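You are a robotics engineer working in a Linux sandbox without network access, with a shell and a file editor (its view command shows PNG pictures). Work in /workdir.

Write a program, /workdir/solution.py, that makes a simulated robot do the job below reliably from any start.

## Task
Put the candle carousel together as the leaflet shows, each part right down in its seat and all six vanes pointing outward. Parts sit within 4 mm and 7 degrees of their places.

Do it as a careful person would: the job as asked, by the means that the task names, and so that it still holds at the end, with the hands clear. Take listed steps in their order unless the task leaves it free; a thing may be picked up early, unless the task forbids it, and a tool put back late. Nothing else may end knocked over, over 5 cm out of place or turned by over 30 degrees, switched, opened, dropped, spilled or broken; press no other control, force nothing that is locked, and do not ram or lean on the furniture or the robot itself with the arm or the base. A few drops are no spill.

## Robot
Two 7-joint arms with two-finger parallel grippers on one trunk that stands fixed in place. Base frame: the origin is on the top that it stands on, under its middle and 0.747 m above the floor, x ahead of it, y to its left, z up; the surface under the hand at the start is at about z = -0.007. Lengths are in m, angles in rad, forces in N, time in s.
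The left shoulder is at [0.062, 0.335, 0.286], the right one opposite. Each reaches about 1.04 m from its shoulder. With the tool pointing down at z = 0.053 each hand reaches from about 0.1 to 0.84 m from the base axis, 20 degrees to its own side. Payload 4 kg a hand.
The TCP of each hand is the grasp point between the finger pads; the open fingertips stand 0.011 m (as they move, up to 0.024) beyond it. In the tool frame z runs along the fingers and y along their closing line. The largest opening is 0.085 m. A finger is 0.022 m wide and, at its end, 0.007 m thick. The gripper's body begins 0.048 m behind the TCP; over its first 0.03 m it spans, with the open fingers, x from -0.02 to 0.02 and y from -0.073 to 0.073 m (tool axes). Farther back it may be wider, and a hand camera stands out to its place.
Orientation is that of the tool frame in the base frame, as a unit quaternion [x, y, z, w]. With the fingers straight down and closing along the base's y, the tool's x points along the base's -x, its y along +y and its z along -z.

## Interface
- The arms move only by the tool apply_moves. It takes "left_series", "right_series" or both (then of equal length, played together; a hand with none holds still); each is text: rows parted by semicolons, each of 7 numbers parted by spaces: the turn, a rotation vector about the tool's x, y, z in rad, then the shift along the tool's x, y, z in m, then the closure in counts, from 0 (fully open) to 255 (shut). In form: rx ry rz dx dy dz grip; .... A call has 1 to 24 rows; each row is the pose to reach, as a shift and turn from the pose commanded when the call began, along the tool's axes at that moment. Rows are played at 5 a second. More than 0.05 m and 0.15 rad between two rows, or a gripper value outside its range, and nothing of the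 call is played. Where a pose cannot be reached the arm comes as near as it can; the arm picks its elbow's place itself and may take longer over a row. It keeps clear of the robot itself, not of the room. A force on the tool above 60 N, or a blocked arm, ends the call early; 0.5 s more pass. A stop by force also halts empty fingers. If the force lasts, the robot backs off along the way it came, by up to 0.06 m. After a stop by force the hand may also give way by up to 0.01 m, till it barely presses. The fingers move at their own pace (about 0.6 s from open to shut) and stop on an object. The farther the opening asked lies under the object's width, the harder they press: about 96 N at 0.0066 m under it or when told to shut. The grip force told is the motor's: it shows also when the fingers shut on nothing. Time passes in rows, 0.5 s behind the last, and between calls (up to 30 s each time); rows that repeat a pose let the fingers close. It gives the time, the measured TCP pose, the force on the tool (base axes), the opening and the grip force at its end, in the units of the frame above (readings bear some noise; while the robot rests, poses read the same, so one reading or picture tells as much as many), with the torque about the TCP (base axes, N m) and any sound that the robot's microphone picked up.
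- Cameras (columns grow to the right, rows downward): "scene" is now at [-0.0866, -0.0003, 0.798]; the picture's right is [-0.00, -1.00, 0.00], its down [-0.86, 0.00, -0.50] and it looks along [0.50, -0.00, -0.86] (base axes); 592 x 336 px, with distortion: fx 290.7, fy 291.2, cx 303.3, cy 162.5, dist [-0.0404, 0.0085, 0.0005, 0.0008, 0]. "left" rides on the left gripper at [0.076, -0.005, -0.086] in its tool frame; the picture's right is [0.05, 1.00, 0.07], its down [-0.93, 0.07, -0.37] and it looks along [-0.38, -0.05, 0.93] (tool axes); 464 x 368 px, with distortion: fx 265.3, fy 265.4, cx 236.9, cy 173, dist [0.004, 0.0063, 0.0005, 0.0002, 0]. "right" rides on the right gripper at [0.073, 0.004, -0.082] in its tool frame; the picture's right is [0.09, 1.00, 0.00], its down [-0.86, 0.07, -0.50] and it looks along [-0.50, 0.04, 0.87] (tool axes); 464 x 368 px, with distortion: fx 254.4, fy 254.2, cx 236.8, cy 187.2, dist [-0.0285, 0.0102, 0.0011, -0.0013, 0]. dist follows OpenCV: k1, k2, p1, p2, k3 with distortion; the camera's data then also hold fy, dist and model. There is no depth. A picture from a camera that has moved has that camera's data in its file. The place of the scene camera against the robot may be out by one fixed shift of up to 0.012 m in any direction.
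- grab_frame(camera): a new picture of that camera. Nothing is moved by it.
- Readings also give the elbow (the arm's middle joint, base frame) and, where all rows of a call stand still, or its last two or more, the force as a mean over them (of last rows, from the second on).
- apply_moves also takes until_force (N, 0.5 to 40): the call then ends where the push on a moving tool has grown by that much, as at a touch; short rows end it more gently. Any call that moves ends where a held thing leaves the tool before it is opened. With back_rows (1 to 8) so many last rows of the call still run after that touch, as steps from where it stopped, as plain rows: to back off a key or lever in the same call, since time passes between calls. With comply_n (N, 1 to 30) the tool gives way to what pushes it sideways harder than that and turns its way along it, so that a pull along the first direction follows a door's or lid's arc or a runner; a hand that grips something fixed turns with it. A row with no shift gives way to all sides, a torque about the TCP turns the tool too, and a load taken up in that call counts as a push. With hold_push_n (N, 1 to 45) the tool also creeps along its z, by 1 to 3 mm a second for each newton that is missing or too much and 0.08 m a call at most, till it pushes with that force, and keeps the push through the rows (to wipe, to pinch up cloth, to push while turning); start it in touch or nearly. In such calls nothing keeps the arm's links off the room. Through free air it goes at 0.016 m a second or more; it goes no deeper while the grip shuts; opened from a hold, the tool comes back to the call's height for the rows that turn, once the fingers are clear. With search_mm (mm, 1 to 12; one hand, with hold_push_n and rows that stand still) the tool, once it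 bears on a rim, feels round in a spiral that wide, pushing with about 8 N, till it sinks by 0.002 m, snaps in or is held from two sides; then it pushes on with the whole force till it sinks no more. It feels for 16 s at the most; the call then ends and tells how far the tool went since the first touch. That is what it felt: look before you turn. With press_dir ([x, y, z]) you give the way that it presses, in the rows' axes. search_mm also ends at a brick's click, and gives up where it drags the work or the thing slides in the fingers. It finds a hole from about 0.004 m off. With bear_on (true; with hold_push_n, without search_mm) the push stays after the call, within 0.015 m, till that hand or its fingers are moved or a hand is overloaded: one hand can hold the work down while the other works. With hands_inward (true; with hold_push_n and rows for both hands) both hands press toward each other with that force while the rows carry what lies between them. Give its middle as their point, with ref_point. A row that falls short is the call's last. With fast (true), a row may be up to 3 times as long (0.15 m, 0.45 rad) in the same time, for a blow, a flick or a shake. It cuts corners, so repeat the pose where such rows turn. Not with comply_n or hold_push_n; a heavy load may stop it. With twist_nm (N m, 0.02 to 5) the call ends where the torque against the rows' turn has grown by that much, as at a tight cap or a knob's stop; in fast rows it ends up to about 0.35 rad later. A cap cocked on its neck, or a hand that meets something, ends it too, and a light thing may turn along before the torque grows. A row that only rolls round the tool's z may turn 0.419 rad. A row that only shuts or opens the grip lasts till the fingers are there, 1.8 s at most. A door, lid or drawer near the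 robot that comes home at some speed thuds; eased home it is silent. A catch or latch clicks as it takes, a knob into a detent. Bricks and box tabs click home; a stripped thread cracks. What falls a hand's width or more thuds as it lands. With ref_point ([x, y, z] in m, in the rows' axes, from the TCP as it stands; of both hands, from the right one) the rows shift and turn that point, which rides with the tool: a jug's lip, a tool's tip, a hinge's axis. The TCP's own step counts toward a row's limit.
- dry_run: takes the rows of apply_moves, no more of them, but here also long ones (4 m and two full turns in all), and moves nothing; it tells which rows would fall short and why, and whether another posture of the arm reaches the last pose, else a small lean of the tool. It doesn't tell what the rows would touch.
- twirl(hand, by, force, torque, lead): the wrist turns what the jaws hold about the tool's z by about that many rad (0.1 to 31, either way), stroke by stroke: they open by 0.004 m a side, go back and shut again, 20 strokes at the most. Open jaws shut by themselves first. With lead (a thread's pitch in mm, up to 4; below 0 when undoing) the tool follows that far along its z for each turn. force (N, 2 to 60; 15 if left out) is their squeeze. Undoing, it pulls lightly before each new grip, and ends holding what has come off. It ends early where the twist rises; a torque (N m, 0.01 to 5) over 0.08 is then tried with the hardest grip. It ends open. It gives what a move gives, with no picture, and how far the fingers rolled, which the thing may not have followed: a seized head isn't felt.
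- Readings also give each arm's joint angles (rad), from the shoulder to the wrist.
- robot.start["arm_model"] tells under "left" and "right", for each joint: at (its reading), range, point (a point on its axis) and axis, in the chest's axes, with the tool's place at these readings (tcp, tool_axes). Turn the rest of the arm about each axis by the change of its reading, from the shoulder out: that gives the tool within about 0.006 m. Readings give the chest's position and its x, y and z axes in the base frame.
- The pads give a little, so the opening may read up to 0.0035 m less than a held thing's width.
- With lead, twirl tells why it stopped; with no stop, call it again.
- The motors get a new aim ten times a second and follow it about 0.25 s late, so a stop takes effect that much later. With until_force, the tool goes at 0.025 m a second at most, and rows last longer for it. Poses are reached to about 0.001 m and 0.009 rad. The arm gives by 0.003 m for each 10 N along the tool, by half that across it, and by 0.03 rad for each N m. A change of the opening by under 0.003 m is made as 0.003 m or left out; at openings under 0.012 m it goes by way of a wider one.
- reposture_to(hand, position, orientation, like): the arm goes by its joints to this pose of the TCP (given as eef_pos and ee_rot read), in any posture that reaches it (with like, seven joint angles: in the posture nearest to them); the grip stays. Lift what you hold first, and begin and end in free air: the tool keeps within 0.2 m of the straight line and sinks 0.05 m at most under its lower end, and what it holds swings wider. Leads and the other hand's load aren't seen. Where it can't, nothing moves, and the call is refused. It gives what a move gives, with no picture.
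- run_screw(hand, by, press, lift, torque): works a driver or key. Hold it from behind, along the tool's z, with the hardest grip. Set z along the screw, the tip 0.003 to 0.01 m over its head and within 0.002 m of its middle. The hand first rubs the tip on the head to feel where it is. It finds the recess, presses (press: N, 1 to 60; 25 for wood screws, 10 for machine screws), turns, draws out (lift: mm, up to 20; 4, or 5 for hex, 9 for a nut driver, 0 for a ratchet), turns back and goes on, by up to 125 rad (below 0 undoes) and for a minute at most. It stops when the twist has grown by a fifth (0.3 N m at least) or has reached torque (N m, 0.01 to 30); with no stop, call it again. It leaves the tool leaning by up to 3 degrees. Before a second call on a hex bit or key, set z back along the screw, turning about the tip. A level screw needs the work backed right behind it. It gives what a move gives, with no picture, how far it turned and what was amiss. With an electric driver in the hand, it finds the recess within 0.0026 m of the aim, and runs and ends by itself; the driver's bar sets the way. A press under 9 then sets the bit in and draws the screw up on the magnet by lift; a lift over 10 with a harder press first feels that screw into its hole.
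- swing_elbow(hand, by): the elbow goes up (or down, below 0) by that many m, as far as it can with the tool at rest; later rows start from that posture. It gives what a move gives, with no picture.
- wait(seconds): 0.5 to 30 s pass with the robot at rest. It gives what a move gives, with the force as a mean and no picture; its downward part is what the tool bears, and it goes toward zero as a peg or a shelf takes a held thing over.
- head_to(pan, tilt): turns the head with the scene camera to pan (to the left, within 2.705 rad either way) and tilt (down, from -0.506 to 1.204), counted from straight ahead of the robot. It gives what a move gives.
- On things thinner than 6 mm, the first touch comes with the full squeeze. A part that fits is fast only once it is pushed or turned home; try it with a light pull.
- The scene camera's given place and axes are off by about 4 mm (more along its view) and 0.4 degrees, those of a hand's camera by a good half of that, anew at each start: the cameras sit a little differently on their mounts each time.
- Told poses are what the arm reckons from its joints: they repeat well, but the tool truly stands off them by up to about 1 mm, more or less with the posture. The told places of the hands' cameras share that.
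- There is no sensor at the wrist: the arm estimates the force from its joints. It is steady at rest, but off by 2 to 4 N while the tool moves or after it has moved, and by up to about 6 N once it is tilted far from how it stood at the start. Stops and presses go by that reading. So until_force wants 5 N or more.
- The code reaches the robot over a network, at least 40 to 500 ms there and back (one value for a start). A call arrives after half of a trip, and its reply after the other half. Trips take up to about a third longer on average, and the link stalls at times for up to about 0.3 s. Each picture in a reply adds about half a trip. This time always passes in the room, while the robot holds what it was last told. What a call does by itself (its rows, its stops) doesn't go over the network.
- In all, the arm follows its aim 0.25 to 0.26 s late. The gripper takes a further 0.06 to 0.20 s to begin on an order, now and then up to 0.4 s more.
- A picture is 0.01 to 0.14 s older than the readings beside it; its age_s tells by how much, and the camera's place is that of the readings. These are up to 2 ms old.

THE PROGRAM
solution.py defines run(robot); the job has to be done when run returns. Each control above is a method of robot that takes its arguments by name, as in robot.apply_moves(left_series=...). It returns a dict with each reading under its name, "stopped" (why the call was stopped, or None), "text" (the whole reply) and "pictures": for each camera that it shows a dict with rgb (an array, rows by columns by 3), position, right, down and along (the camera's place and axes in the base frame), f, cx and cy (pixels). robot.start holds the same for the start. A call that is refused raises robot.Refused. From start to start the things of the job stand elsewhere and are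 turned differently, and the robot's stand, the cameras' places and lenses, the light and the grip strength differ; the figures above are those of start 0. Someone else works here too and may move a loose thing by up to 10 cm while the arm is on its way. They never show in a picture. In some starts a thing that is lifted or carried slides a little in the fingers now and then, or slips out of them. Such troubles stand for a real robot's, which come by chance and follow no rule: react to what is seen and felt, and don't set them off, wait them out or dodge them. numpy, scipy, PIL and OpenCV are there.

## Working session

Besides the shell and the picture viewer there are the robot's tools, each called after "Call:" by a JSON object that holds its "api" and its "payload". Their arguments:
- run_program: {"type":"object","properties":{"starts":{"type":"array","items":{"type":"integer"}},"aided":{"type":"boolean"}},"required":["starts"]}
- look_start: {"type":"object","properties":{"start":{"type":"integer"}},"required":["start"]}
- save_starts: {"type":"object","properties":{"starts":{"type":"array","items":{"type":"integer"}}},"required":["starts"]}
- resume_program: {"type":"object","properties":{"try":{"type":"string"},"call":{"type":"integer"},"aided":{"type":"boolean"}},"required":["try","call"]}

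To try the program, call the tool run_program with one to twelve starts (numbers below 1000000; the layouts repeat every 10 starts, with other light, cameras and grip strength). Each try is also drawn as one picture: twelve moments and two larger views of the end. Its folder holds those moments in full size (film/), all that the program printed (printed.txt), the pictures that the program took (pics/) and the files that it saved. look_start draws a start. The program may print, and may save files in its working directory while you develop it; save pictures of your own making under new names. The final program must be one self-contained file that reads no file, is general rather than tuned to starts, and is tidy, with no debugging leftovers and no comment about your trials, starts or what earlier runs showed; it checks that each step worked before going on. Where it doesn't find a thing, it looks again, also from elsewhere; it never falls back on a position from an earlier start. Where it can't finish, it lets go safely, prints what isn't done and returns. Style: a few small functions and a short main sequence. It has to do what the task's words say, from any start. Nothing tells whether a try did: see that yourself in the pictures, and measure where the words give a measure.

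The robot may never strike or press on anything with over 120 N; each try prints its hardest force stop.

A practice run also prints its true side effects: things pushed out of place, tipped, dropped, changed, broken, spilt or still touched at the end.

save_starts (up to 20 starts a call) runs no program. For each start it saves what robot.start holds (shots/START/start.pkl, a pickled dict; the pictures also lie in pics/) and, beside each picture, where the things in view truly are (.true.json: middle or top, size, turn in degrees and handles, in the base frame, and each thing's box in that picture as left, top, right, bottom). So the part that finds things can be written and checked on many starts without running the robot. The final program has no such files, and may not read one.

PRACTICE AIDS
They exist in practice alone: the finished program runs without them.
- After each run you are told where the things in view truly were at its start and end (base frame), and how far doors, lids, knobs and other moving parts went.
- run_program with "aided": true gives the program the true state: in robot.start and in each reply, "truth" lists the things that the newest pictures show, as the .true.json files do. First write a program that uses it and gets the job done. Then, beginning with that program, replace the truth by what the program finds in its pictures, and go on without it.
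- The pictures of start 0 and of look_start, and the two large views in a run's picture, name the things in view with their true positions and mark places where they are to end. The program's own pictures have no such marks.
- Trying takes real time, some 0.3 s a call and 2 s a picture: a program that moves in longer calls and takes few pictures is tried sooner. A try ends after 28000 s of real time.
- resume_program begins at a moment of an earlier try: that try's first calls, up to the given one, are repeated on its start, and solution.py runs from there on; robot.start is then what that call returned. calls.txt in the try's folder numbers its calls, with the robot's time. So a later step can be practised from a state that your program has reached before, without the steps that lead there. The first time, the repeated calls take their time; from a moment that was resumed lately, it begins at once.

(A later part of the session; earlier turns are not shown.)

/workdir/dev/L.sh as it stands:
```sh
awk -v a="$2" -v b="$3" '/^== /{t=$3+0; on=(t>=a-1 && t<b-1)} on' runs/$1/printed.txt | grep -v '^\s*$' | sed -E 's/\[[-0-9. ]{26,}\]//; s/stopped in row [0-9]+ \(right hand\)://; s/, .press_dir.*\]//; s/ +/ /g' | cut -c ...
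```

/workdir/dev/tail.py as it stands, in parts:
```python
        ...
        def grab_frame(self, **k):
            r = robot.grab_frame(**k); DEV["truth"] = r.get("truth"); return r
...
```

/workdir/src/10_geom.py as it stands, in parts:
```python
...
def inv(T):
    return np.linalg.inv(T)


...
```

```bash
cd /workdir && cat dev/d.py; cat dev/tr.py; cat dev/show.py; cat dev/sub.py; cat dev/scene.py
```

```text
import glob,pickle,time,sys,os
exec(open('dev/shapefit.py').read())
for f in sorted(glob.glob('src/*.py')): exec(compile(open(f).read(),f,'exec'))
NAMES={'carousel base':'base','turntable':'turntable','toy fir':'fir','toy snowman':'snowman','turned post':'post','cross beam':'beam','small candle':'candle','vane hub':'hub','vane':'vane'}
def loadview(f,mount,gap,M):
    pic=list(pickle.load(open(f,'rb'))['pictures'].values())[0]
    v=View(pic,mount,None); v.hand=Body(hand_shape(round(gap/MM)),v.stated@inv(M)); v.name=f; return v
def data(st):
    D=f'runs/006_start{st}/'; M=mountof2(st); mount=np.eye(4); o=pickle.load(open(D+'start.pkl','rb'))
    get=lambda n:[loadview(f,mount,0.085,M) for f in sorted(glob.glob(D+n+'*.pkl'))]
    bodies=[Body(SHAPES[NAMES[t['name']]],yawed(np.radians(t['yaw']),[*t['centre'][:2],t['foot_top_z'][0]]),1.0,NAMES[t['name']]) for t in o['truth'] if t['name'] in NAMES and t['name']!='vane']
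    return get,mount,bodies,o['truth']
@functools.lru_cache(None)
def camof(run):
    o=pickle.load(open(glob.glob(f'runs/{run}*/')[0]+'p001.pkl','rb')); return o['camera'] if 'camera' in o else inv(o['T'])@View(o['picture'],np.eye(4),None).stated
def runview(run,n,mount=None):
    o=pickle.load(open(glob.glob(f'runs/{run}*/')[0]+'p%03d.pkl'%n,'rb'))
    v=View(o['picture'],o['mount'] if mount is None else mount,Body(hand_shape(round(o['gap']/MM)),o['T'])); v.hand.T=v.stated@inv(camof(run)); v.tool=o['T']; v.gap=o['gap']; v.name=str(n); return v
def runfits(run):
    f=open(glob.glob(f'runs/{run}*/')[0]+'fits.pkl','rb'); out=[]
    while 1:
        try: out.append(pickle.load(f))
        except EOFError: return out
def surveys(pattern):
    """(run, picture numbers, mount, size, table, truth) of each saved survey"""
    out=[]
    for d in sorted(glob.glob(f'runs/{pattern}*/')):
        if os.path.exists(d+'surveys.pkl'): out+=pickle.load(open(d+'surveys.pkl','rb')); continue
        P=[pickle.load(open(f,'rb')) for f in sorted(glob.glob(d+'p[0-9]*.pkl'))]; res=[]
        hi=[abs(p['picture']['position'][2]-.48)<.003 for p in P]; k=0
        while k<len(P):
            if all(hi[k:k+7]) and k+7<=len(P):
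                truth={(t['name'],*t['centre']):t for p in P[k:k+7] for t in p.get('truth') or []}
                res.append((d[5:-1],list(range(k+1,k+8)),P[-1]['mount'],list(truth.values()))); k+=7
            else: k+=1
        pickle.dump(res,open(d+'surveys.pkl','wb')); out+=res
    return out
def truebodies(truth):
    s=[t['size'][2] for t in truth if t['name']=='turntable'][0]/.1523
    return s,[Body(SHAPES[NAMES[t['name']]],yawed(np.radians(t['yaw']),[*t['centre'][:2],t['foot_top_z'][0]]),s,NAMES[t['name']]) for t in truth if t['name'] in NAMES and t['name']!='vane']
import sys,pickle,glob
d=glob.glob(f'runs/{sys.argv[1]}*/')[0]
for n in sys.argv[3:]:
    o=pickle.load(open(d+'p%03d.pkl'%int(n),'rb'))
    print(n,(o['T'][:3,3]*1000).round(1),[(t['name'][-6:],t['centre'],t['yaw'],t['foot_top_z']) for t in o['truth'] or [] if any(t['name'].endswith(k) for k in sys.argv[2].split(','))])
# usage: show.py RUN cols k cropw,croph|0 n n n
exec(open('dev/d.py').read())
run,cols,k,crop=sys.argv[1:5]; F=runfits(run); ims=[]
for n in map(int,sys.argv[5:]):
    v=runview(run,n); bs={}
    for f in F:
        if f[0]==n: bs[f[2]]=Body(SHAPES[f[2]],f[3],f[4],f[2])
    bs=list(bs.values())
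    c=None if crop=='0' else tuple(map(int,crop.split(',')))
    if c and len(c)==4:
        im=overlay(v,bs,float(k)); K=float(k); im=im[int(c[1]*K):int(c[3]*K),int(c[0]*K):int(c[2]*K)]
    else: im=overlay(v,bs,float(k),c if bs else None)
    im=np.ascontiguousarray(im); cv2.putText(im,str(n),(3,16),0,.6,(255,255,0),2); ims.append(im)
grid(ims,int(cols),'v/s.png')
def sub(f,a,b):
    s=open(f).read(); assert s.count(a)==1,(f,a,s.count(a)); open(f,'w').write(s.replace(a,b))
exec(open('dev/d.py').read())
import io
def scene_of(pat,k=0):
    fn=f'/tmp/scene_{pat}_{k}.pkl'
    if not os.path.exists(fn):
        S=surveys(pat); size,B=truebodies(S[0][3]); run,ns,m,truth=S[k]
        V=[runview(run,n,m.copy()) for n in ns]; base=[b for b in B if b.name=='base'][0]; spots=table_spots(V,base.at[2]); known=fixtures()+[base]
        with contextlib.redirect_stdout(io.StringIO()):
            for n,kd in list(KINDS.items())[2:]: known+=find(n,1.0 if n=='leaflet' else size,spots,V,known,kd.count)
        run,ns,m,_=S[-1]
        pickle.dump(([(b.name,b.T,b.size) for b in known[3:]],free_spot([runview(run,n,m.copy()) for n in ns],base.at[2])),open(fn,'wb'))
    L,spot=pickle.load(open(fn,'rb')); s=Scene(); s.things+=[Body(SHAPES[n],T,z,n) for n,T,z in L]; b=s.named('base')[0]; s.size,s.table,s.spot=b.size,b.at[2],spot
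    return s
def assemble(s,upto):
    for n in s.undone():
        if n==upto: break
        s.things=[b for b in s.things if b.name!=n or b in s.seated]
        i=s.free_seats(n)[0]; b=Body(SHAPES[n],s.seat_pose(n,i),s.size,n); s.things.append(b); s.seated[b]=i
def show(p):
    if not p.part: return 'none'
    T=p.part.T@p.tool
    return f'{p.cost:.1f} x{p.hold.point[0]} yaw{p.hold.yaw} roll{p.hold.roll:.0f} pitch{np.degrees(np.arcsin(p.tool[0,2])):.0f} tilt{np.degrees(np.arccos(-T[2,2])):.0f} goal{p.goal}'
def both(s,b):
    n=b.name; t0=time.time(); H=HOLDS[n]+ROUGH_HOLDS.get(n,[]); o=s.besides(b)
    p=best_plan(b,HOLDS[n],[s.seat_pose(n,i) for i in s.free_seats(n)],o,s.table,[]); t1=time.time(); L=layings(b,s.spot,LAYINGS.get(n,[-UP]))
    q=best_plan(b,H,L,o,s.table,[]); x=''
    if not q.part and not p.part:
        A=layings(b,s.spot,[-b.T[2,:3]]); c=np.array([best_plan(b.posed(T),H,L,o,s.table,[]).cost for T in A]); x=f'{c.round()}'
        if (c<25).any(): x+=show(best_plan(b,H,A[c<25],o,s.table,[]))
    print('  ',n,(b.at/MM).round(),f'{np.degrees(np.arccos(b.T[2,2])):.0f}','| direct',show(p),'| lay',show(q),x,f'{time.time()-t0:.0f}s',flush=True)
    return p,q
```

```bash
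cd /workdir && bash dev/L.sh 023_start114 1012 1297 175 | grep -v '^found' | head -110
```

```text
== vane 1011.5
 plan [40]
 mv t=1014 [435. -30. 309.] e [ 0.6 -0.1 0. ] [-0.2 -0. 0.2] F [0.3, -0.2, -0.7] gap 85.3 
 mv t=1014 [435. -30. 309.] e [ 0.6 -0.2 -0.5] [-0.1 0.1 0.2] F [0.3, -0.2, -0.7] gap 85.3 
 mv t=1021 [ 408. -426. 372.] e [ 0. -0.4 0.1] [ 0. -0.2 -0.2] F [1.2, 1.5, 1.1] gap 85.3 swing 
 mv t=1024 [ 640. -411. 372.] e [ 0.6 -0.2 -0.1] [-0. -0. -0.3] F [-1.8, 1.7, 1.6] gap 85.3 swing 
 mv t=1027 [ 646. -195. 372.] e [-0. -0. 0.1] [-0. 0.1 -0.2] F [1.5, -0.7, -1.2] gap 85.3 swing 
 mv t=1030 [ 448. -207. 372.] e [ 0.5 0.4 -0. ] [-0.2 -0.1 0.1] F [-0.4, 1.0, -1.7] gap 85.3 swing 
 mv t=1033 [404. 21. 372.] e [-0.5 0.4 0.4] [0. 0.1 0.1] F [0.2, -1.7, -1.0] gap 85.3 swing 
 mv t=1036 [239. 98. 372.] e [-0.6 0.1 0.3] [-0.3 -0. 0.1] F [1.0, -0.8, 1.1] gap 85.3 swing 
 mv t=1038 [ 210. -141. 372.] e [-0.1 -0.2 0.2] [ 0.1 -0.1 -0.2] F [0.6, 0.4, 0.0] gap 85.3 swing 
 plan [5.]
 mv t=1045 [ 709. -231. 247.] e [ 0. -0.5 0. ] [ 0.3 -0.2 0.1] F [-2.3, 0.9, 1.5] gap 85.3 swing 
 p152 approach vane q 0.68 0.55 [-0.5 -0.1 0. ] [-0.3 0.1 -0.2]
 mv t=1048 [ 791. -222. 267.] e [ 0.6 0.1 -0.3] [ 0.1 0.2 -0. ] F [-2.2, 0.1, 0.4] gap 85.3 swing 
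 mv t=1051 [ 836. -208. 246.] e [ 0.1 0.2 -0.6] [-0.1 -0.2 0. ] F [1.7, 0.1, -1.4] gap 85.3 swing 
 mv t=1055 [ 836. -208. 56.] e [0.2 0.2 0.1] [-0.1 -0.1 0.2] F [1.3, 0.3, -1.4] gap 28.9 
 p153 approach vane q 0.72 0.63 [ 0.2 -0.1 -0.2] [ 0.1 0.1 -0. ]
 mv t=1058 [ 862. -208. 26.] e [ 0.2 -0.5 0.1] [-0.2 -0.2 0. ] F [-2.1, 0.6, 1.2] gap 28.9 {'until_force': 6} 
 mv t=1060 [ 862. -208. 26.] e [ 0.2 -0.3 0.6] [-0.2 -0.3 0.2] F [-1.4, 1.7, 1.9] gap 11.9 
 gap 0.0119 0.0124 Hold(point=(16, 0, 5.6), width=12.4, reach=3.6, slack=8, yaw=0, roll=np.float64(67.5))
 p154 gripped vane q 0.00 0.00 [-0.2 -0.1 -0.1] [ 0. -0. -0.1]
 mv t=1062 [ 862. -208. 50.] e [-0.1 -0.2 -0.4] [-0.2 -0.2 0. ] F [-0.8, -0.6, -1.8] gap 11.6 
 mv t=1064 [ 862. -207. 258.] e [ 0. -0. 0.1] [-0.1 -0.1 -0. ] F [2.9, -0.7, -1.8] gap 11.6 
 mv t=1068 [751. -4. 313.] e [ 0.6 0. -0. ] [0. 0.2 0.1] F [0.4, 1.4, -0.9] gap 11.6 swing 
 mv t=1072 [599. 141. 278.] e [-0.2 -0.1 0.2] [0. 0.2 0. ] F [-2.0, -0.7, -0.7] gap 11.6 swing 
REFUSED 2 []
 mv t=1078 [436. 221. 298.] e [ 0.5 -0.7 0.2] [0.2 0. 0. ] F [-0.6, -1.6, -1.5] gap 11.6 swing 
REFUSED 1 []
 mv t=1081 [356. 239. 318.] e [ 0.5 -0.4 -0.1] [0.1 0. 0.3] F [-1.1, -2.8, -2.8] gap 11.6 swing 
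REFUSED 0 []
 mv t=1083 [284. 235. 257.] e [ 0.3 -0.1 -0.6] [-0.1 -0. 0. ] F [1.4, -2.3, -0.1] gap 11.6 
 mv t=1087 [284. 236. 63.] e [ 0.2 0.3 -0.5] [-0.1 -0.2 0.1] F [0.0, 0.9, -1.3] gap 11.6 
 mv t=1090 [284. 235. 29.] e [ 0.3 -0.3 0.1] [-0.1 -0.2 0.2] F [-1.0, -2.3, -0.2] gap 11.6 {'until_force': 7} 
 mv t=1091 [284. 235. 29.] e [ 0.3 -0.2 0. ] [-0.1 -0.2 0.1] F [-1.0, -2.5, -0.2] gap 19.0 
 mv t=1092 [281. 214. 49.] e [ 0.2 0.2 -0.1] [ 0. -0.2 0.2] F [-1.6, -1.0, -1.8] gap 19.0 
 mv t=1094 [282. 214. 247.] e [ 0.7 -0.2 0.7] [-0.1 -0.2 0.1] F [-2.8, -0.2, -1.9] gap 19.0 
 mv t=1096 [281. 214. 246.] e [ 0.1 -0. -0.2] [-0.1 -0.2 0.1] F [-2.2, 0.3, -1.0] gap 85.3 
vane: it had to be laid down anew
== vane 1095.7
 mv t=1099 [281. 213. 287.] e [ -0.3 -0.9 -19.3] [ 0.6 -0.5 0.2] F [-2.0, -2.0, -2.8] gap 85.3 
 mv t=1100 [281. 213. 287.] e [0. 0. 0.1] [ 0.1 -0. 0. ] F [-2.0, -2.0, -2.8] gap 85.3 
 mv t=1110 [ 409. -426. 371.] e [ 0.5 -0.1 -0.5] [ 0.1 -0.2 0.1] F [0.6, 1.9, 1.4] gap 85.3 swing 
 mv t=1114 [ 639. -410. 371.] e [ 0.1 0.3 -0.8] [ 0.1 0.1 -0.1] F [-1.9, 0.2, 1.2] gap 85.3 swing 
 mv t=1117 [ 646. -195. 372.] e [ 0.1 -0.1 -0. ] [-0. 0.1 -0. ] F [-0.1, -0.5, -1.4] gap 85.3 swing 
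 mv t=1120 [ 448. -208. 372.] e [-0.2 -0.6 0.5] [-0.1 -0.1 -0.1] F [-0.5, 1.6, 0.4] gap 85.3 swing 
 mv t=1122 [404. 21. 372.] e [-0.2 0.3 -0.1] [-0.2 -0. 0.1] F [-0.1, -0.1, -0.3] gap 85.3 swing 
 mv t=1126 [240. 97. 372.] e [ 0.3 -0.5 -0.1] [-0.2 0.1 -0. ] F [0.8, -1.4, 0.0] gap 85.3 swing 
 mv t=1128 [ 210. -141. 371.] e [ 0.4 -0.3 -0.5] [ 0.1 -0.1 0.2] F [0.6, 0.0, -2.5] gap 85.3 swing 
 p161 carrier base q 0.53 0.53 [ 0.7 1.2 -0.2] [-0. -0. 0.]
 p161 carrier hub q 0.56 0.56 [-0.8 -1. -0.4] [-1. -0.6 -0.1]
 plan [40]
 mv t=1138 [ 210. -141. 432.] e [ 0.3 -0.1 -0.1] [-0.1 -0.1 0.3] F [-0.7, 0.2, -1.0] gap 85.3 
 mv t=1139 [ 210. -141. 432.] e [ 0.3 0. -0. ] [-0.1 -0.1 0.3] F [-1.5, 0.1, -0.3] gap 85.3 
 mv t=1143 [ 409. -426. 372.] e [ 0.4 -0.2 -0.1] [-0. 0.2 0.2] F [0.1, 3.1, 0.0] gap 85.3 swing 
 mv t=1147 [ 639. -411. 372.] e [-0.4 -0.7 -0.1] [ 0.2 -0.1 -0.2] F [-0.4, 1.2, -0.2] gap 85.3 swing 
 mv t=1150 [ 645. -194. 372.] e [-0.3 0.1 -0.1] [-0.2 0.2 -0.2] F [0.4, 0.3, -2.0] gap 85.3 swing 
 mv t=1153 [ 448. -207. 372.] e [-0.3 0.2 0.3] [-0.3 0.1 -0.3] F [0.6, 1.3, 0.5] gap 85.3 swing 
 mv t=1156 [404. 21. 372.] e [0.1 0.4 0.1] [ 0.1 0.2 -0. ] F [-0.1, -1.5, -0.9] gap 85.3 swing 
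 mv t=1158 [240. 98. 372.] e [-0.4 0.1 0.4] [ 0.1 -0.3 -0. ] F [0.4, -1.8, -0.8] gap 85.3 swing 
 mv t=1161 [ 210. -141. 372.] e [ 0.1 -0.1 0.4] [-0.1 -0.2 -0.2] F [-1.0, 0.6, -0.3] gap 85.3 swing 
 plan [4.6]
 mv t=1168 [292. 256. 244.] e [ 0.2 0.1 -0.3] [ 0. 0.2 -0.1] F [-0.6, 0.4, 0.8] gap 85.3 swing 
 p169 approach vane q 0.76 0.44 [-1.7 -0.8 0.1] [-0.5 -0. -0.2]
 mv t=1170 [290. 254. 246.] e [ 0.6 -0.3 -0.5] [ 0.1 -0.2 -0.1] F [-1.0, 2.2, 1.2] gap 85.3 swing 
 mv t=1174 [291. 257. 66.] e [ 0.2 -0.4 -0.5] [-0.1 -0. -0.2] F [-1.6, -1.3, 2.3] gap 28.9 
 p170 approach vane q 0.76 0.73 [ 0.6 -0.1 -0.3] [ 0.3 0.1 -0. ]
 mv t=1177 [292. 256. 30.] e [ 0.4 0.2 -0. ] [-0.3 -0.1 -0.1] F [-1.7, 0.8, 0.8] gap 28.9 {'until_force': 6} 
 mv t=1179 [292. 256. 30.] e [0.4 0.1 0.2] [ 0.2 -0.2 -0.2] F [-0.9, 0.4, -0.3] gap 16.0 
 gap 0.016 0.0124 Hold(point=(16, 0, 5.6), width=12.4, reach=3.6, slack=8, yaw=0, roll=np.float64(22.5))
 mv t=1180 [292. 256. 30.] e [0.4 0. 0.1] [ 0.2 -0.2 -0.2] F [-0.9, 0.4, -0.3] gap 27.5 
vane: the fingers did not get it
== vane 1180.0
 mv t=1183 [279. 230. 306.] e [ 0.3 -0.1 -1.2] [ 0. -0. -0.1] F [0.3, -0.7, 2.3] gap 27.5 
 mv t=1185 [279. 230. 307.] e [-0. 0.1 0.2] [ 0. -0. -0.1] F [0.1, -1.7, -0.7] gap 85.3 
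 mv t=1191 [ 359. -380. 372.] e [-0.3 0.2 -0.2] [0.1 0.1 0.2] F [1.5, 2.4, -0.1] gap 85.3 swing 
 mv t=1194 [ 591. -364. 372.] e [0.6 0. 0.4] [ 0.1 0.1 -0. ] F [-2.0, 2.1, -0.9] gap 85.3 swing 
 mv t=1197 [ 598. -148. 372.] e [ 0.2 -0.4 0.1] [-0. -0.2 0.1] F [0.3, -0.9, -0.8] gap 85.3 swing 
 mv t=1200 [ 403. -162. 371.] e [ 0.7 0.4 -0.6] [-0.3 0.1 -0. ] F [0.7, 0.0, 0.7] gap 85.3 swing 
 mv t=1203 [360. 70. 372.] e [-0.1 0.5 -0.1] [ 0.2 0. -0.2] F [-0.4, -1.6, -1.2] gap 85.3 swing 
 mv t=1205 [195. 149. 372.] e [-0.2 0.5 0.2] [-0.3 -0.3 -0.1] F [1.9, -0.6, -0.5] gap 85.3 swing 
 mv t=1208 [170. -93. 372.] e [ 0.5 -0.4 0.3] [ 0.2 0.1 -0.1] F [0.1, 0.9, 0.5] gap 85.3 swing 
 p177 carrier base q 0.50 0.50 [-0.3 0.1 -0.4] [-0. 0. 0.]
 p177 carrier hub q 0.48 0.48 [ 0.5 -0. 0.1] [-0.7 -0.1 0.1]
 plan [40]
 mv t=1219 [170. -92. 432.] e [ 0.2 -0.3 -0.1] [ 0. 0.2 -0. ] F [-0.1, 0.3, -1.8] gap 85.3 
 mv t=1220 [170. -92. 432.] e [ 0.1 -0.1 0.1] [ 0. 0.2 -0. ] F [-0.3, -1.0, -0.8] gap 85.3 
 mv t=1224 [ 409. -426. 372.] e [ 0.5 0.1 -0.1] [ 0.2 0.1 -0.1] F [0.5, 2.2, -0.8] gap 85.3 swing 
 mv t=1228 [ 639. -411. 372.] e [-0.5 0.1 -0. ] [-0.2 0.1 -0.1] F [0.3, 0.0, -0.6] gap 85.3 swing 
 mv t=1230 [ 646. -194. 372.] e [-0.1 0.1 -0.2] [ 0.1 -0.1 -0. ] F [0.6, 1.0, -0.3] gap 85.3 swing 
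 mv t=1233 [ 448. -208. 372.] e [-0.3 -0.6 0.4] [ 0. -0.1 0.2] F [0.7, 0.5, 0.9] gap 85.3 swing 
 mv t=1236 [404. 21. 372.] e [-0.9 0.3 -0.1] [-0. 0.2 0.1] F [-1.3, -2.5, -0.3] gap 85.3 swing 
 mv t=1239 [241. 98. 372.] e [0.7 0. 0.2] [ 0.1 -0.2 0.2] F [-0.5, -1.2, -0.8] gap 85.3 swing 
 mv t=1242 [ 211. -141. 372.] e [ 0.6 -0.4 0.1] [-0. 0.1 0.1] F [-2.1, 0.2, 0.8] gap 85.3 swing 
 plan [6.9]
 mv t=1249 [285. 244. 246.] e [-0.5 0.6 1.2] [ 0. 0.2 -0.1] F [1.8, 0.8, 0.0] gap 85.3 swing 
 p185 approach vane q 0.75 0.32 [-1.6 -0.8 0.3] [-0.3 -0.1 -0.2]
 mv t=1254 [276. 218. 246.] e [-0. 0.3 0.9] [0.2 0.1 0.1] F [-2.2, -0.5, -1.2] gap 85.3 swing 
 mv t=1258 [277. 217. 58.] e [ 0.2 -0.4 0.6] [0. 0. 0.1] F [-1.9, -0.6, -0.5] gap 27.9 
 p186 approach vane q 0.73 0.62 [ 0.9 -0.5 -1. ] [ 0.1 0.1 -0. ]
 mv t=1261 [285. 243. 26.] e [0.1 0.2 0.3] [-0.2 0. 0.2] F [-2.6, -1.4, 1.5] gap 27.9 {'until_force': 6} 
 mv t=1263 [285. 243. 27.] e [-0.1 0.1 0.4] [-0. -0.1 0.3] F [-1.4, -1.9, 1.1] gap 11.9 
 gap 0.0119 0.0124 Hold(point=(16, 0, 5.6), width=12.4, reach=3.6, slack=8, yaw=0, roll=np.float64(67.5))
 p187 gripped vane q 0.00 0.00 [-0.3 -0.2 -0.1] [ 0. -0.1 -0.3]
 mv t=1265 [285. 242. 51.] e [-0.2 -0.2 0.1] [-0.2 0. 0.2] F [-1.3, -1.9, -2.4] gap 11.6 
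 mv t=1268 [286. 243. 254.] e [ 0.9 0.1 -1.1] [-0. -0. 0.2] F [-0.7, -1.9, -1.5] gap 11.6 
 mv t=1273 [349. 187. 303.] e [0.1 0.2 0.2] [ 0.2 -0.2 -0. ] F [-3.6, -0.5, -0.8] gap 11.6 swing 
 mv t=1276 [410. 67. 276.] e [ 0.6 -0.4 0.1] [-0.2 0.1 0.2] F [-0.7, 0.5, -0.6] gap 11.6 swing 
 mv t=1280 [445. -78. 295.] e [ 0.7 -0.4 -0.4] [-0.1 0. -0.1] F [-1.7, 1.6, 0.5] gap 11.6 swing 
 mv t=1282 [ 450. -152. 316.] e [ 0.3 -0.6 0.5] [ 0. 0.1 -0.2] F [-2.4, 2.6, -0.7] gap 11.6 
```

```bash
cd /workdir && bash dev/L.sh 023_start114 1180 1400 175 | grep -v '^found' | sed -n '36,75p'; python dev/tr.py 023_start114 base 177 184 185 186 187 188 189 190 191 192
```

```text
 mv t=1276 [410. 67. 276.] e [ 0.6 -0.4 0.1] [-0.2 0.1 0.2] F [-0.7, 0.5, -0.6] gap 11.6 swing 
 mv t=1280 [445. -78. 295.] e [ 0.7 -0.4 -0.4] [-0.1 0. -0.1] F [-1.7, 1.6, 0.5] gap 11.6 swing 
 mv t=1282 [ 450. -152. 316.] e [ 0.3 -0.6 0.5] [ 0. 0.1 -0.2] F [-2.4, 2.6, -0.7] gap 11.6 
 mv t=1284 [ 444. -221. 256.] e [-0.5 0.2 0. ] [-0. 0.2 -0.1] F [-1.3, 0.3, 1.3] gap 11.6 
 mv t=1288 [ 444. -221. 63.] e [-0.5 0.4 -0.3] [ 0. 0.2 -0. ] F [-3.5, -0.7, 0.8] gap 11.6 
 mv t=1290 [ 444. -221. 35.] e [-0.1 0.5 7. ] [ 0. 0.2 -0. ] F [-2.7, -2.4, 2.8] gap 11.6 {'until_force': 7} the force on the tool changed by as much as was asked; the command
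 mv t=1292 [ 444. -221. 35.] e [ 0. -0. -0.2] [ 0. -0. -0.] F [-2.3, -2.4, 1.7] gap 20.4 
 mv t=1293 [ 466. -225. 56.] e [ 0.1 -1. -0.4] [-0. -0.2 0. ] F [-6.0, -0.7, 0.5] gap 20.4 
 mv t=1295 [ 466. -225. 244.] e [-0.2 -0.7 -0. ] [-0. -0.3 0.2] F [-5.0, -0.6, -0.2] gap 20.4 
 mv t=1297 [ 466. -225. 244.] e [-0.1 -0.7 -0. ] [ 0. -0. 0.1] F [-4.0, -0.2, -0.5] gap 85.3 
vane: it had to be laid down anew
== vane 1297.0
 mv t=1298 [ 465. -224. 248.] e [ -0.4 -0.2 -56.5] [-0. -0.2 0. ] F [-3.4, -1.1, -0.2] gap 85.3 
 mv t=1300 [ 465. -224. 248.] e [-0.1 0.1 0. ] [-0. 0. -0.] F [-3.3, -1.1, -0.2] gap 85.3 
 mv t=1307 [ 408. -479. 372.] e [ 0. 0.8 -0.3] [-0. 0.3 0.1] F [1.5, 1.4, -0.5] gap 85.3 swing 
 mv t=1310 [ 639. -467. 372.] e [ 0.5 0.2 -0.2] [ 0.1 -0.1 -0.1] F [-0.4, -1.5, -0.2] gap 85.3 swing 
 mv t=1313 [ 643. -252. 372.] e [-0.1 -0.7 0.2] [-0.2 -0.2 0. ] F [-0.1, 0.2, -0.9] gap 85.3 swing 
 mv t=1316 [ 444. -264. 372.] e [-0.4 -0.7 0.1] [ 0. 0.1 -0.3] F [3.1, 1.0, 0.5] gap 85.3 swing 
 mv t=1318 [401. -38. 372.] e [ 0.2 -0.1 -0.2] [-0.2 0.2 -0.4] F [-0.8, -0.6, -1.0] gap 85.3 swing 
 mv t=1322 [239. 38. 372.] e [ 0.6 -0.2 -0.2] [ 0. -0.1 -0.2] F [-2.2, 2.2, 0.3] gap 85.3 swing 
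 mv t=1324 [ 204. -200. 372.] e [ 0.1 -0.4 -0.3] [-0.1 -0.1 -0.1] F [0.6, 1.1, 0.8] gap 85.3 swing 
 p194 carrier base q 0.16 0.15 [ 4.6 11.9 -0.3] [0. 0. 0.3]
trace [ 0.45 -0.03 -0.01] 
 p194 carrier base q 0.42 0.42 [ 0. 0. -0.] [ 0. -0. 0.]
 p194 carrier hub q 0.27 0.19 [-0.8 0.3 0.1] [ 1.4 0.8 -14. ]
 plan [9.8]
 mv t=1351 [ 427. -198. 247.] e [0.3 0.2 0.3] [0.2 0.1 0.3] F [-2.4, 1.0, 0.2] gap 85.3 swing 
 p195 approach vane q 0.74 0.65 [-1. -1.7 0.2] [ 0.2 -0.6 0.3]
 mv t=1368 [ 417. -189. 249.] e [ 0.1 -0.3 -0.7] [-0. -0. 0.1] F [1.4, 0.2, 1.4] gap 85.3 swing 
 mv t=1372 [ 417. -189. 62.] e [ 0.7 -0.4 -0.5] [ 0.1 -0.1 0. ] F [1.1, 0.8, 2.1] gap 25.8 
 p196 approach vane q 0.70 0.62 [0.1 0. 0.6] [-0.1 0.3 -0.4]
 mv t=1375 [ 426. -200. 33.] e [ 1.1 -0.3 0.2] [-0.1 0.1 0.2] F [-1.1, 0.7, 1.9] gap 25.8 {'until_force': 6} 
 mv t=1376 [ 426. -200. 33.] e [ 0.9 -0.1 0.3] [ 0. 0.2 -0.2] F [-0.6, 0.6, 2.5] gap 9.5 
 gap 0.0095 0.0096 Hold(point=(13, 0, 5.6), width=9.6, reach=3.6, slack=8, yaw=0, roll=0)
 p197 gripped vane q 0.00 0.00 [-0. 0.5 0.1] [-0. 0.2 0.4]
 mv t=1379 [ 426. -199. 57.] e [ 0.5 0.8 -0.5] [ 0. 0.2 -0.2] F [-3.5, 1.1, 1.3] gap 9.5 
 mv t=1381 [ 425. -199. 264.] e [0.2 0.5 0.4] [ 0.1 0.1 -0.2] F [0.1, 0.5, -1.5] gap 9.5 
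 mv t=1390 [ 458. -121. 318.] e [ 0.8 -0.2 -0.3] [ 0.2 -0.2 -0.1] F [-1.4, -0.1, -0.2] gap 9.5 swing 
 mv t=1399 [464. -16. 298.] e [ 0.4 -0.5 -0. ] [0. 0.3 0.1] F [-0.9, -0.8, 0.6] gap 9.5 swing 
 p198 in hand vane q 0.85 0.85
177 [170.2 -92.6 372.2] [('l base', [0.447, -0.047, 0.013], 154.0, [-0.008, 0.033])]
184 [ 210.6 -141.4  372. ] [('l base', [0.447, -0.047, 0.013], 154.0, [-0.008, 0.033])]
185 [285.4 244.5 246.4] [('l base', [0.447, -0.047, 0.013], 154.0, [-0.008, 0.033])]
186 [276.7 217.2  57.8] [('l base', [0.447, -0.047, 0.013], 154.0, [-0.008, 0.033])]
187 [285.  242.7  26.6] [('l base', [0.447, -0.047, 0.013], 154.0, [-0.008, 0.033])]
188 [ 407.8 -479.2  371.6] [('l base', [0.45, -0.034, 0.013], 155.0, [-0.008, 0.033])]
189 [ 638.8 -466.6  371.7] [('l base', [0.45, -0.034, 0.013], 155.0, [-0.008, 0.033])]
190 [ 643.4 -252.   372.1] [('l base', [0.45, -0.034, 0.013], 155.0, [-0.008, 0.033])]
191 [ 444.3 -263.8  372. ] [('l base', [0.45, -0.034, 0.013], 155.0, [-0.008, 0.033])]
192 [401.4 -37.9 371.7] [('l base', [0.45, -0.034, 0.013], 155.0, [-0.008, 0.033])]
```

```bash
cd /workdir && grep -E 'mv t=1(2[6-9][0-9]|30[0-9]) ' runs/023_start114/printed.txt | sed -E 's/ +/ /g' | cut -c1-170; ls runs/023_start114/film | head -30; tail -5 runs/023_start114/calls.txt | cut -c1-200
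```

```text
 mv t=1261 [285. 243. 26.] e [0.1 0.2 0.3] [-0.2 0. 0.2] F [-2.6, -1.4, 1.5] gap 27.9 [ 0.7 1. -0.7 2. -0.5 -0.5 2.5] {'until_force': 6} 
 mv t=1263 [285. 243. 27.] e [-0.1 0.1 0.4] [-0. -0.1 0.3] F [-1.4, -1.9, 1.1] gap 11.9 [ 0.7 1. -0.7 2. -0.5 -0.5 2.5] 
 mv t=1265 [285. 242. 51.] e [-0.2 -0.2 0.1] [-0.2 0. 0.2] F [-1.3, -1.9, -2.4] gap 11.6 [ 0.7 0.9 -0.7 2. -0.6 -0.4 2.5] 
 mv t=1268 [286. 243. 254.] e [ 0.9 0.1 -1.1] [-0. -0. 0.2] F [-0.7, -1.9, -1.5] gap 11.6 [ 1.1 0.4 0. 1.8 -0.7 0.3 2.4] 
 mv t=1273 [349. 187. 303.] e [0.1 0.2 0.2] [ 0.2 -0.2 -0. ] F [-3.6, -0.5, -0.8] gap 11.6 [ 0.9 0.4 0. 1.5 -0.5 0.9 1.1] swing 
 mv t=1276 [410. 67. 276.] e [ 0.6 -0.4 0.1] [-0.2 0.1 0.2] F [-0.7, 0.5, -0.6] gap 11.6 [ 0.6 0.6 0. 1.3 -0.4 1.4 0.1] swing 
 mv t=1280 [445. -78. 295.] e [ 0.7 -0.4 -0.4] [-0.1 0. -0.1] F [-1.7, 1.6, 0.5] gap 11.6 [ 0.4 0.7 0. 1.1 -0.3 1.8 -0.9] swing 
 mv t=1282 [ 450. -152. 316.] e [ 0.3 -0.6 0.5] [ 0. 0.1 -0.2] F [-2.4, 2.6, -0.7] gap 11.6 [ 0.3 0.7 0.1 1. -0.3 2.1 -1.4] 
 mv t=1284 [ 444. -221. 256.] e [-0.5 0.2 0. ] [-0. 0.2 -0.1] F [-1.3, 0.3, 1.3] gap 11.6 [ 0.2 0.8 0.2 1.1 -0.3 2.1 -1.8] 
 mv t=1288 [ 444. -221. 63.] e [-0.5 0.4 -0.3] [ 0. 0.2 -0. ] F [-3.5, -0.7, 0.8] gap 11.6 [ 0.2 1.1 0.2 1.2 -0.3 1.7 -1.7] 
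 mv t=1290 [ 444. -221. 35.] e [-0.1 0.5 7. ] [ 0. 0.2 -0. ] F [-2.7, -2.4, 2.8] gap 11.6 [ 0.2 1.1 0.2 1.2 -0.3 1.6 -1.7] {'until_force': 7} stopped in row 1 (right hand
 mv t=1292 [ 444. -221. 35.] e [ 0. -0. -0.2] [ 0. -0. -0.] F [-2.3, -2.4, 1.7] gap 20.4 [ 0.2 1.1 0.2 1.2 -0.3 1.6 -1.7] 
 mv t=1293 [ 466. -225. 56.] e [ 0.1 -1. -0.4] [-0. -0.2 0. ] F [-6.0, -0.7, 0.5] gap 20.4 [ 0.2 1.1 0.2 1.1 -0.3 1.7 -1.7] 
 mv t=1295 [ 466. -225. 244.] e [-0.2 -0.7 -0. ] [-0. -0.3 0.2] F [-5.0, -0.6, -0.2] gap 20.4 [ 0. 0.9 -0.2 1. -0.1 2.1 -1.9] 
 mv t=1297 [ 466. -225. 244.] e [-0.1 -0.7 -0. ] [ 0. -0. 0.1] F [-4.0, -0.2, -0.5] gap 85.3 [ 0. 0.9 -0.2 1. -0.1 2.1 -1.9] 
 mv t=1298 [ 465. -224. 248.] e [ -0.4 -0.2 -56.5] [-0. -0.2 0. ] F [-3.4, -1.1, -0.2] gap 85.3 [-0. 0.9 -0.4 0.9 -0. 2.1 -2. ] 
 mv t=1300 [ 465. -224. 248.] e [-0.1 0.1 0. ] [-0. 0. -0.] F [-3.3, -1.1, -0.2] gap 85.3 [-0. 0.9 -0.4 0.9 -0. 2.1 -2. ] 
 mv t=1307 [ 408. -479. 372.] e [ 0. 0.8 -0.3] [-0. 0.3 0.1] F [1.5, 1.4, -0.5] gap 85.3 [-0.4 -0.1 0. 1.8 0. 1. 0.1] swing 
00_0s.png
01_49s.png
02_124s.png
03_157s.png
04_232s.png
05_326s.png
06_451s.png
07_631s.png
08_878s.png
09_1036s.png
10_1219s.png
11_1426s.png
643 1420.1 s apply_moves
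644 1423.5 s reposture_to
645 1423.7 s grab_frame
646 1425.3 s apply_moves
647 1425.6 s grab_frame
```

```bash
cd /workdir && awk '$2>1283 && $2<1298' runs/023_start114/calls.txt; ls dev/; ls runs | tail -12
```

```text
597 1284.1 s apply_moves
598 1288.0 s apply_moves
599 1290.4 s apply_moves
600 1291.6 s apply_moves
601 1292.9 s apply_moves
602 1295.4 s apply_moves
603 1297.0 s apply_moves
L.sh
at.py
bias.py
brief.py
cal.pkl
cal1.py
cal2.py
cal3.py
cal4.py
cal5.py
cal6.py
cal7.py
col.py
d.py
det.py
err.py
h1.py
kin.py
lib0.py
mont.py
mount1.pkl
mount21.pkl
odd.py
prof.py
qs.py
rect.py
refus.py
replay.py
rest.py
scene.py
shapefit.py
show.py
side.py
slides.py
slips.py
spin.py
stats.py
sub.py
tail.py
tr.py
trk.py
trk2.py
tv.py
vanes.py
yaws.py
018_start100
018_start115
019_start114
020_start114
021_start104
022_start104
023_start103
023_start114
023_start115
023_start120
023_start121
023_start122
```

```bash
cd /workdir && cat > solution.py <<'E'
import numpy as np
from scipy.spatial.transform import Rotation
def run(robot):
    r=robot.start
    for k in range(7):
        R=Rotation.from_quat(r["right_ee_rot"])
        print(k,r["right_eef_pos"],r["right_ee_rot"],r["right_joint angles"],r["right_contact_force"],r["right_elbow"])
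        g=robot.grab_frame(camera="scene")
        print([(t['name'][-6:],t['centre'],t['yaw']) for t in g.get('truth') or [] if t['name'] in ('carousel base','vane hub')])
        d=R.inv().apply([0,0,-0.037])
        r=robot.apply_moves(right_series=";".join("0 0 0 %.5f %.5f %.5f 255"%tuple(d*j/3) for j in (1,2,3)),**({'until_force':7} if k>=5 else {}))
E
```

```text
(no output)
```

Call:
{"api": "resume_program", "payload": {"try": "023_start114", "call": 597, "aided": true}}

```text
start 114: the program ran to its end; ended at 1293 s after 14 calls; force stops 0; side effects: cc vane1 is still touched; picture: runs/024_start114/film.png
truly, at the start (base frame, m): carousel base middle [0.449, -0.05, 0.013], turned 154.0 degrees; turntable middle [0.155, -0.133, 0.068], turned -155.0 degrees; toy fir middle [0.187, 0.209, 0.022], turned -134.0 degrees; toy snowman middle [0.281, 0.182, 0.02], turned -28.0 degrees; turned post middle [0.332, 0.051, 0.056], turned 113.0 degrees; turned post middle [0.356, 0.101, 0.056], turned 126.0 degrees; cross beam middle [0.527, 0.083, -0.002], turned -36.0 degrees; small candle middle [0.431, 0.192, 0.026], turned 134.0 degrees; small candle middle [0.373, 0.134, 0.026], turned 110.0 degrees; small candle middle [0.314, 0.217, 0.026], turned 176.0 degrees; small candle middle [0.23, 0.202, 0.026], turned 158.0 degrees; vane hub middle [0.661, -0.071, 0.004], turned -1.0 degrees; vane middle [0.879, -0.235, -0.001], turned -80.0 degrees; vane middle [0.735, -0.175, 0.014], turned -39.0 degrees; vane middle [0.701, -0.217, 0.014], turned -39.0 degrees; vane middle [0.667, -0.258, 0.014], turned -39.0 degrees
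truly, at the end (base frame, m): carousel base middle [0.45, -0.036, 0.013], turned 155.0 degrees; turntable middle [0.45, -0.036, 0.088], turned 180.0 degrees; toy fir middle [0.45, -0.067, 0.05], turned -106.0 degrees; toy snowman middle [0.45, -0.004, 0.048], turned 176.0 degrees; turned post middle [0.382, -0.004, 0.073], turned 82.0 degrees; turned post middle [0.518, -0.067, 0.073], turned 94.0 degrees; cross beam middle [0.45, -0.036, 0.128], turned -25.0 degrees; small candle middle [0.387, -0.08, 0.045], turned 74.0 degrees; small candle middle [0.457, -0.112, 0.045], turned 1.0 degrees; small candle middle [0.443, 0.041, 0.045], turned 70.0 degrees; small candle middle [0.513, 0.008, 0.045], turned 81.0 degrees; vane hub middle [0.45, -0.036, 0.158], turned 111.0 degrees; vane middle [0.451, -0.2, 0.031], turned 42.0 degrees; vane middle [0.407, -0.087, 0.168], turned -129.0 degrees; vane middle [0.473, -0.098, 0.169], turned -69.0 degrees; vane middle [0.426, 0.027, 0.169], turned 111.0 degrees
0 [0.4442, -0.2214, 0.2547] [-0.602, 0.693, 0.304, -0.254] [0.192, 0.838, 0.168, 1.061, -0.293, 2.051, -1.765] [-1.5, 2.0, 0.0] [0.369, -0.2752, 0.5668]
[('l base', [0.447, -0.047, 0.013], 154.0), ('ne hub', [0.446, -0.047, 0.158], 63.0)]
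1 [0.4435, -0.2214, 0.2187] [-0.603, 0.693, 0.304, -0.253] [0.195, 0.871, 0.169, 1.115, -0.29, 1.965, -1.74] [-1.1, 1.2, 0.7] [0.377, -0.2729, 0.556]
[('l base', [0.447, -0.047, 0.013], 154.0), ('ne hub', [0.446, -0.047, 0.158], 63.0)]
2 [0.4437, -0.2214, 0.1826] [-0.604, 0.691, 0.307, -0.252] [0.194, 0.915, 0.168, 1.154, -0.291, 1.892, -1.714] [-5.8, -2.0, 4.8] [0.389, -0.271, 0.5421]
[('l base', [0.449, -0.039, 0.013], 154.0), ('ne hub', [0.447, -0.046, 0.159], 64.0)]
3 [0.4445, -0.2211, 0.1466] [-0.606, 0.69, 0.308, -0.248] [0.192, 0.96, 0.166, 1.182, -0.297, 1.817, -1.689] [-0.3, -1.0, 7.5] [0.4, -0.269, 0.5261]
[('l base', [0.45, -0.036, 0.013], 155.0), ('ne hub', [0.451, -0.046, 0.16], 80.0)]
4 [0.4449, -0.2214, 0.1094] [-0.605, 0.692, 0.306, -0.249] [0.194, 1.014, 0.168, 1.197, -0.3, 1.747, -1.676] [-0.8, -1.6, 6.8] [0.4123, -0.2671, 0.5071]
[('l base', [0.45, -0.036, 0.013], 155.0), ('ne hub', [0.451, -0.046, 0.16], 96.0)]
5 [0.4442, -0.222, 0.0701] [-0.603, 0.693, 0.304, -0.253] [0.197, 1.077, 0.169, 1.201, -0.305, 1.684, -1.667] [-3.3, -2.2, 0.4] [0.4248, -0.262, 0.4839]
[('l base', [0.45, -0.036, 0.013], 155.0), ('ne hub', [0.45, -0.036, 0.158], 111.0)]
6 [0.4439, -0.2219, 0.0351] [-0.603, 0.693, 0.304, -0.254] [0.197, 1.138, 0.169, 1.194, -0.312, 1.635, -1.656] [-4.2, 0.1, 5.7] [0.4358, -0.26, 0.4609]
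[('l base', [0.45, -0.036, 0.013], 155.0), ('ne hub', [0.45, -0.036, 0.158], 111.0)]
```

```bash
cd /workdir && grep -h SLIDE runs/01[4-9]*/printed.txt runs/02[0-3]*/printed.txt | wc -l; for f in runs/01[4-9]*/printed.txt runs/02[0-3]*/printed.txt; do grep SLIDE $f | sed -E 's/[][]//g' | awk -v f=$f '{ if ($10<-1.5 || $9>2.5 || $9<-2.5 || $10>6|| $11>6 || $11<-6) print substr(f,6,12), $1,$4,$6,$7,$9,$10,$11}'; done; cat dev/slides.py
```

```text
138
017_start100 p115 vane 0.36 0.60 8.4 0. -1.
017_start101 p122 vane 0.62 0.72 1. 8. 0.
017_start101 p123 vane 0.62 0.74 1. 7.6 0.
017_start103 p35 turntable 0.65 0.75 -3.2 4.4 -1.4
017_start103 p36 turntable 0.71 0.81 -3. 6.2 -0.8
017_start103 p37 turntable 0.63 0.73 -2.8 5.4 -0.8
017_start103 p38 turntable 0.69 0.76 -2.8 5.4 -0.8
017_start103 p39 turntable 0.66 0.73 -4.4 2.2 -2.4
017_start103 p40 turntable 0.72 0.81 -2.4 6.6 -0.4
017_start103 p41 turntable 0.66 0.77 -4. 2. -2.2
017_start103 p43 turntable 0.71 0.79 2.8 4.8 -2.
017_start114 p68 post 0.45 0.60 2. -3.2 -10.4
017_start114 p134 vane 0.78 0.82 -1.6 -2.2 0.8
017_start114 p230 vane 0.59 0.66 0.4 3. 10.6
017_start114 p231 vane 0.52 0.58 -0.2 -7.6 0.2
017_start114 p232 vane 0.66 0.73 0.2 2.2 11.4
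017_start114 p233 vane 0.68 0.76 0.6 6. 10.4
017_start114 p234 vane 0.55 0.66 0. 0. 11.6
017_start114 p235 vane 0.63 0.72 0.2 0.6 11.4
017_start114 p236 vane 0.65 0.72 -1. -8.4 2.8
017_start114 p237 vane 0.67 0.76 -2.6 -5. 5.2
017_start114 p239 vane 0.66 0.72 1. -2. 0.
017_start114 p240 vane 0.62 0.72 0.2 2. 11.2
017_start114 p241 vane 0.66 0.72 0.2 4. 10.6
017_start114 p242 vane 0.52 0.60 0.4 -7. 0.
017_start114 p243 vane 0.60 0.72 0.2 1.6 11.
017_start114 p244 vane 0.63 0.75 0.2 0.8 11.2
017_start114 p245 vane 0.70 0.81 -0.4 -3.8 -1.
017_start114 p246 vane 0.58 0.64 0.2 3. 11.
017_start114 p248 vane 0.65 0.75 0.8 7. 10.
017_start114 p249 vane 0.65 0.72 0.2 3.4 10.6
017_start114 p250 vane 0.56 0.62 0.8 -2.6 1.6
017_start114 p251 vane 0.59 0.76 -0.4 -6. 5.2
017_start114 p252 vane 0.63 0.73 0.4 2. 11.2
017_start114 p253 vane 0.69 0.79 0.4 -2.6 -1.6
017_start114 p254 vane 0.59 0.67 0.2 1.8 11.
017_start114 p256 vane 0.67 0.74 0.4 2.2 11.2
017_start114 p258 vane 0.48 0.60 0.2 -6.8 0.
017_start114 p259 vane 0.57 0.73 0. -7.4 0.
017_start114 p260 vane 0.62 0.73 0. 0.2 11.2
017_start114 p261 vane 0.69 0.78 0. -2.2 -2.
017_start114 p263 vane 0.61 0.66 0.2 3. 10.8
017_start114 p264 vane 0.70 0.77 0.4 3. 11.
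017_start114 p265 vane 0.70 0.77 0.2 1.8 11.2
017_start114 p266 vane 0.65 0.71 0.8 -3. 0.
017_start114 p267 vane 0.58 0.64 0.8 -7.6 0.2
017_start114 p269 vane 0.67 0.80 0. -5. -1.2
017_start114 p271 vane 0.56 0.63 2.6 -2. -0.2
017_start114 p273 vane 0.66 0.71 1.8 -3.6 0.2
017_start114 p277 vane 0.67 0.80 0. -4.8 -1.2
017_start114 p278 vane 0.55 0.59 3. 1.6 0.6
017_start114 p280 vane 0.64 0.73 1.6 -4.8 1.
017_start114 p281 vane 0.66 0.69 2. -2.4 0.
017_start114 p283 vane 0.63 0.71 2. -6.6 -4.6
017_start114 p284 vane 0.63 0.69 0. -4. -0.4
017_start114 p285 vane 0.68 0.80 0.2 -5.4 -1.
023_start103 p121 vane 0.66 0.75 0. 0.2 8.6
023_start121 p66 candle 1.44 1.78 0.6 -6. 1.6
023_start121 p67 candle 1.51 1.90 0. -7.2 -1.2
023_start121 p68 candle 1.43 1.78 0.6 -8.8 1.
023_start121 p69 candle 1.35 1.67 1.2 -8. 4.2
023_start121 p71 candle 1.58 1.86 0.8 -8. 5.8
023_start121 p72 candle 1.53 1.72 1.6 -7. 0.4
023_start121 p73 candle 1.55 1.80 0.4 -8.8 3.
023_start121 p74 candle 1.53 1.69 0. -4.8 -3.6
023_start121 p75 candle 1.67 1.78 2.6 -5.4 -0.8
023_start121 p76 candle 1.57 1.79 1.8 -8. 2.
023_start121 p77 candle 1.46 1.82 1.2 -7.6 8.4
023_start121 p78 candle 1.46 1.67 0. -8.8 -0.6
023_start121 p89 candle 1.75 2.09 -2.6 -3.8 -3.2
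023_start121 p90 candle 1.77 1.94 -2.4 -4.6 -5.
023_start121 p91 candle 1.83 2.06 -2.6 -3.8 -1.6
023_start121 p92 candle 1.73 1.90 6.4 14.4 -2.4
023_start121 p93 candle 1.54 1.78 3.6 0.8 -4.
exec(open('dev/d.py').read())
def true_of(o,name,c):
    ts=[t for t in o['truth'] or [] if NAMES.get(t['name'])==name]
    t=min(ts,key=lambda t:np.linalg.norm(t['centre']-c),default=None)
    return t if t and np.linalg.norm(t['centre']-c)<0.03 else None
def mid(b): return b.world((b.shape.corners.min(0)+b.shape.corners.max(0))/2)
def episodes(runs):
    out=[]
    for d in sorted(sum([glob.glob(f'runs/{p}*/') for p in runs],[])):
        run=d[5:-1]; ep=None
        if run=='013_start55': continue
        for n,what,name,T,size,before in runfits(run):
            if what not in('gripped','in hand'): continue
            o=pickle.load(open(d+'p%03d.pkl'%n,'rb')); b=Body(SHAPES[name],T,size,name); t=true_of(o,name,mid(b))
            H=camera_pose(o['picture'])@inv(camof(run))
            if what=='gripped':
                ep=dict(run=run,n=n,name=name,T=T,size=size,H=H,t=t,looks=[]) if t else None
                if ep: out.append(ep)
            elif ep and t:
                carry=H@inv(ep['H']); side=H[:3,1]; down=-way_out(H); ax=np.c_[np.cross(down,side),down,side]
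                true=(t['centre']-moved(carry,np.array(ep['t']['centre'])))@ax/MM
                est=(mid(b)-mid(b.posed(carry@ep['T'])))@ax/MM
                tilt0=np.degrees(np.arccos((carry@ep['T'])[2,2].clip(-1,1)))
                ep['looks'].append(dict(n=n,true=true,est=est,dtilt=t['tilt']-tilt0,rot=np.degrees(turn_of(T@inv(carry@ep['T'])))@side,t=t))
    return out
if __name__=='__main__' and sys.argv[0].endswith('slides.py'):
    E=episodes(['011','013','016','017']); pickle.dump(E,open('/tmp/eps.pkl','wb')); print(len(E))
    for e in E:
        if any(np.linalg.norm(l['true'][:2])>2.0 or np.linalg.norm(l['est'])>1 for l in e['looks']):
            print(e['run'][:3],e['run'][9:],e['name'],e['n'],' | '.join('%.0f,%.0f,t%.0f/%.0f,%.0f,r%.0f'%(*l['true'][:2],l['dtilt'],*l['est'][:2],l['rot']) for l in e['looks'][:6]).replace('-0,','0,').replace('-0','0'))
```

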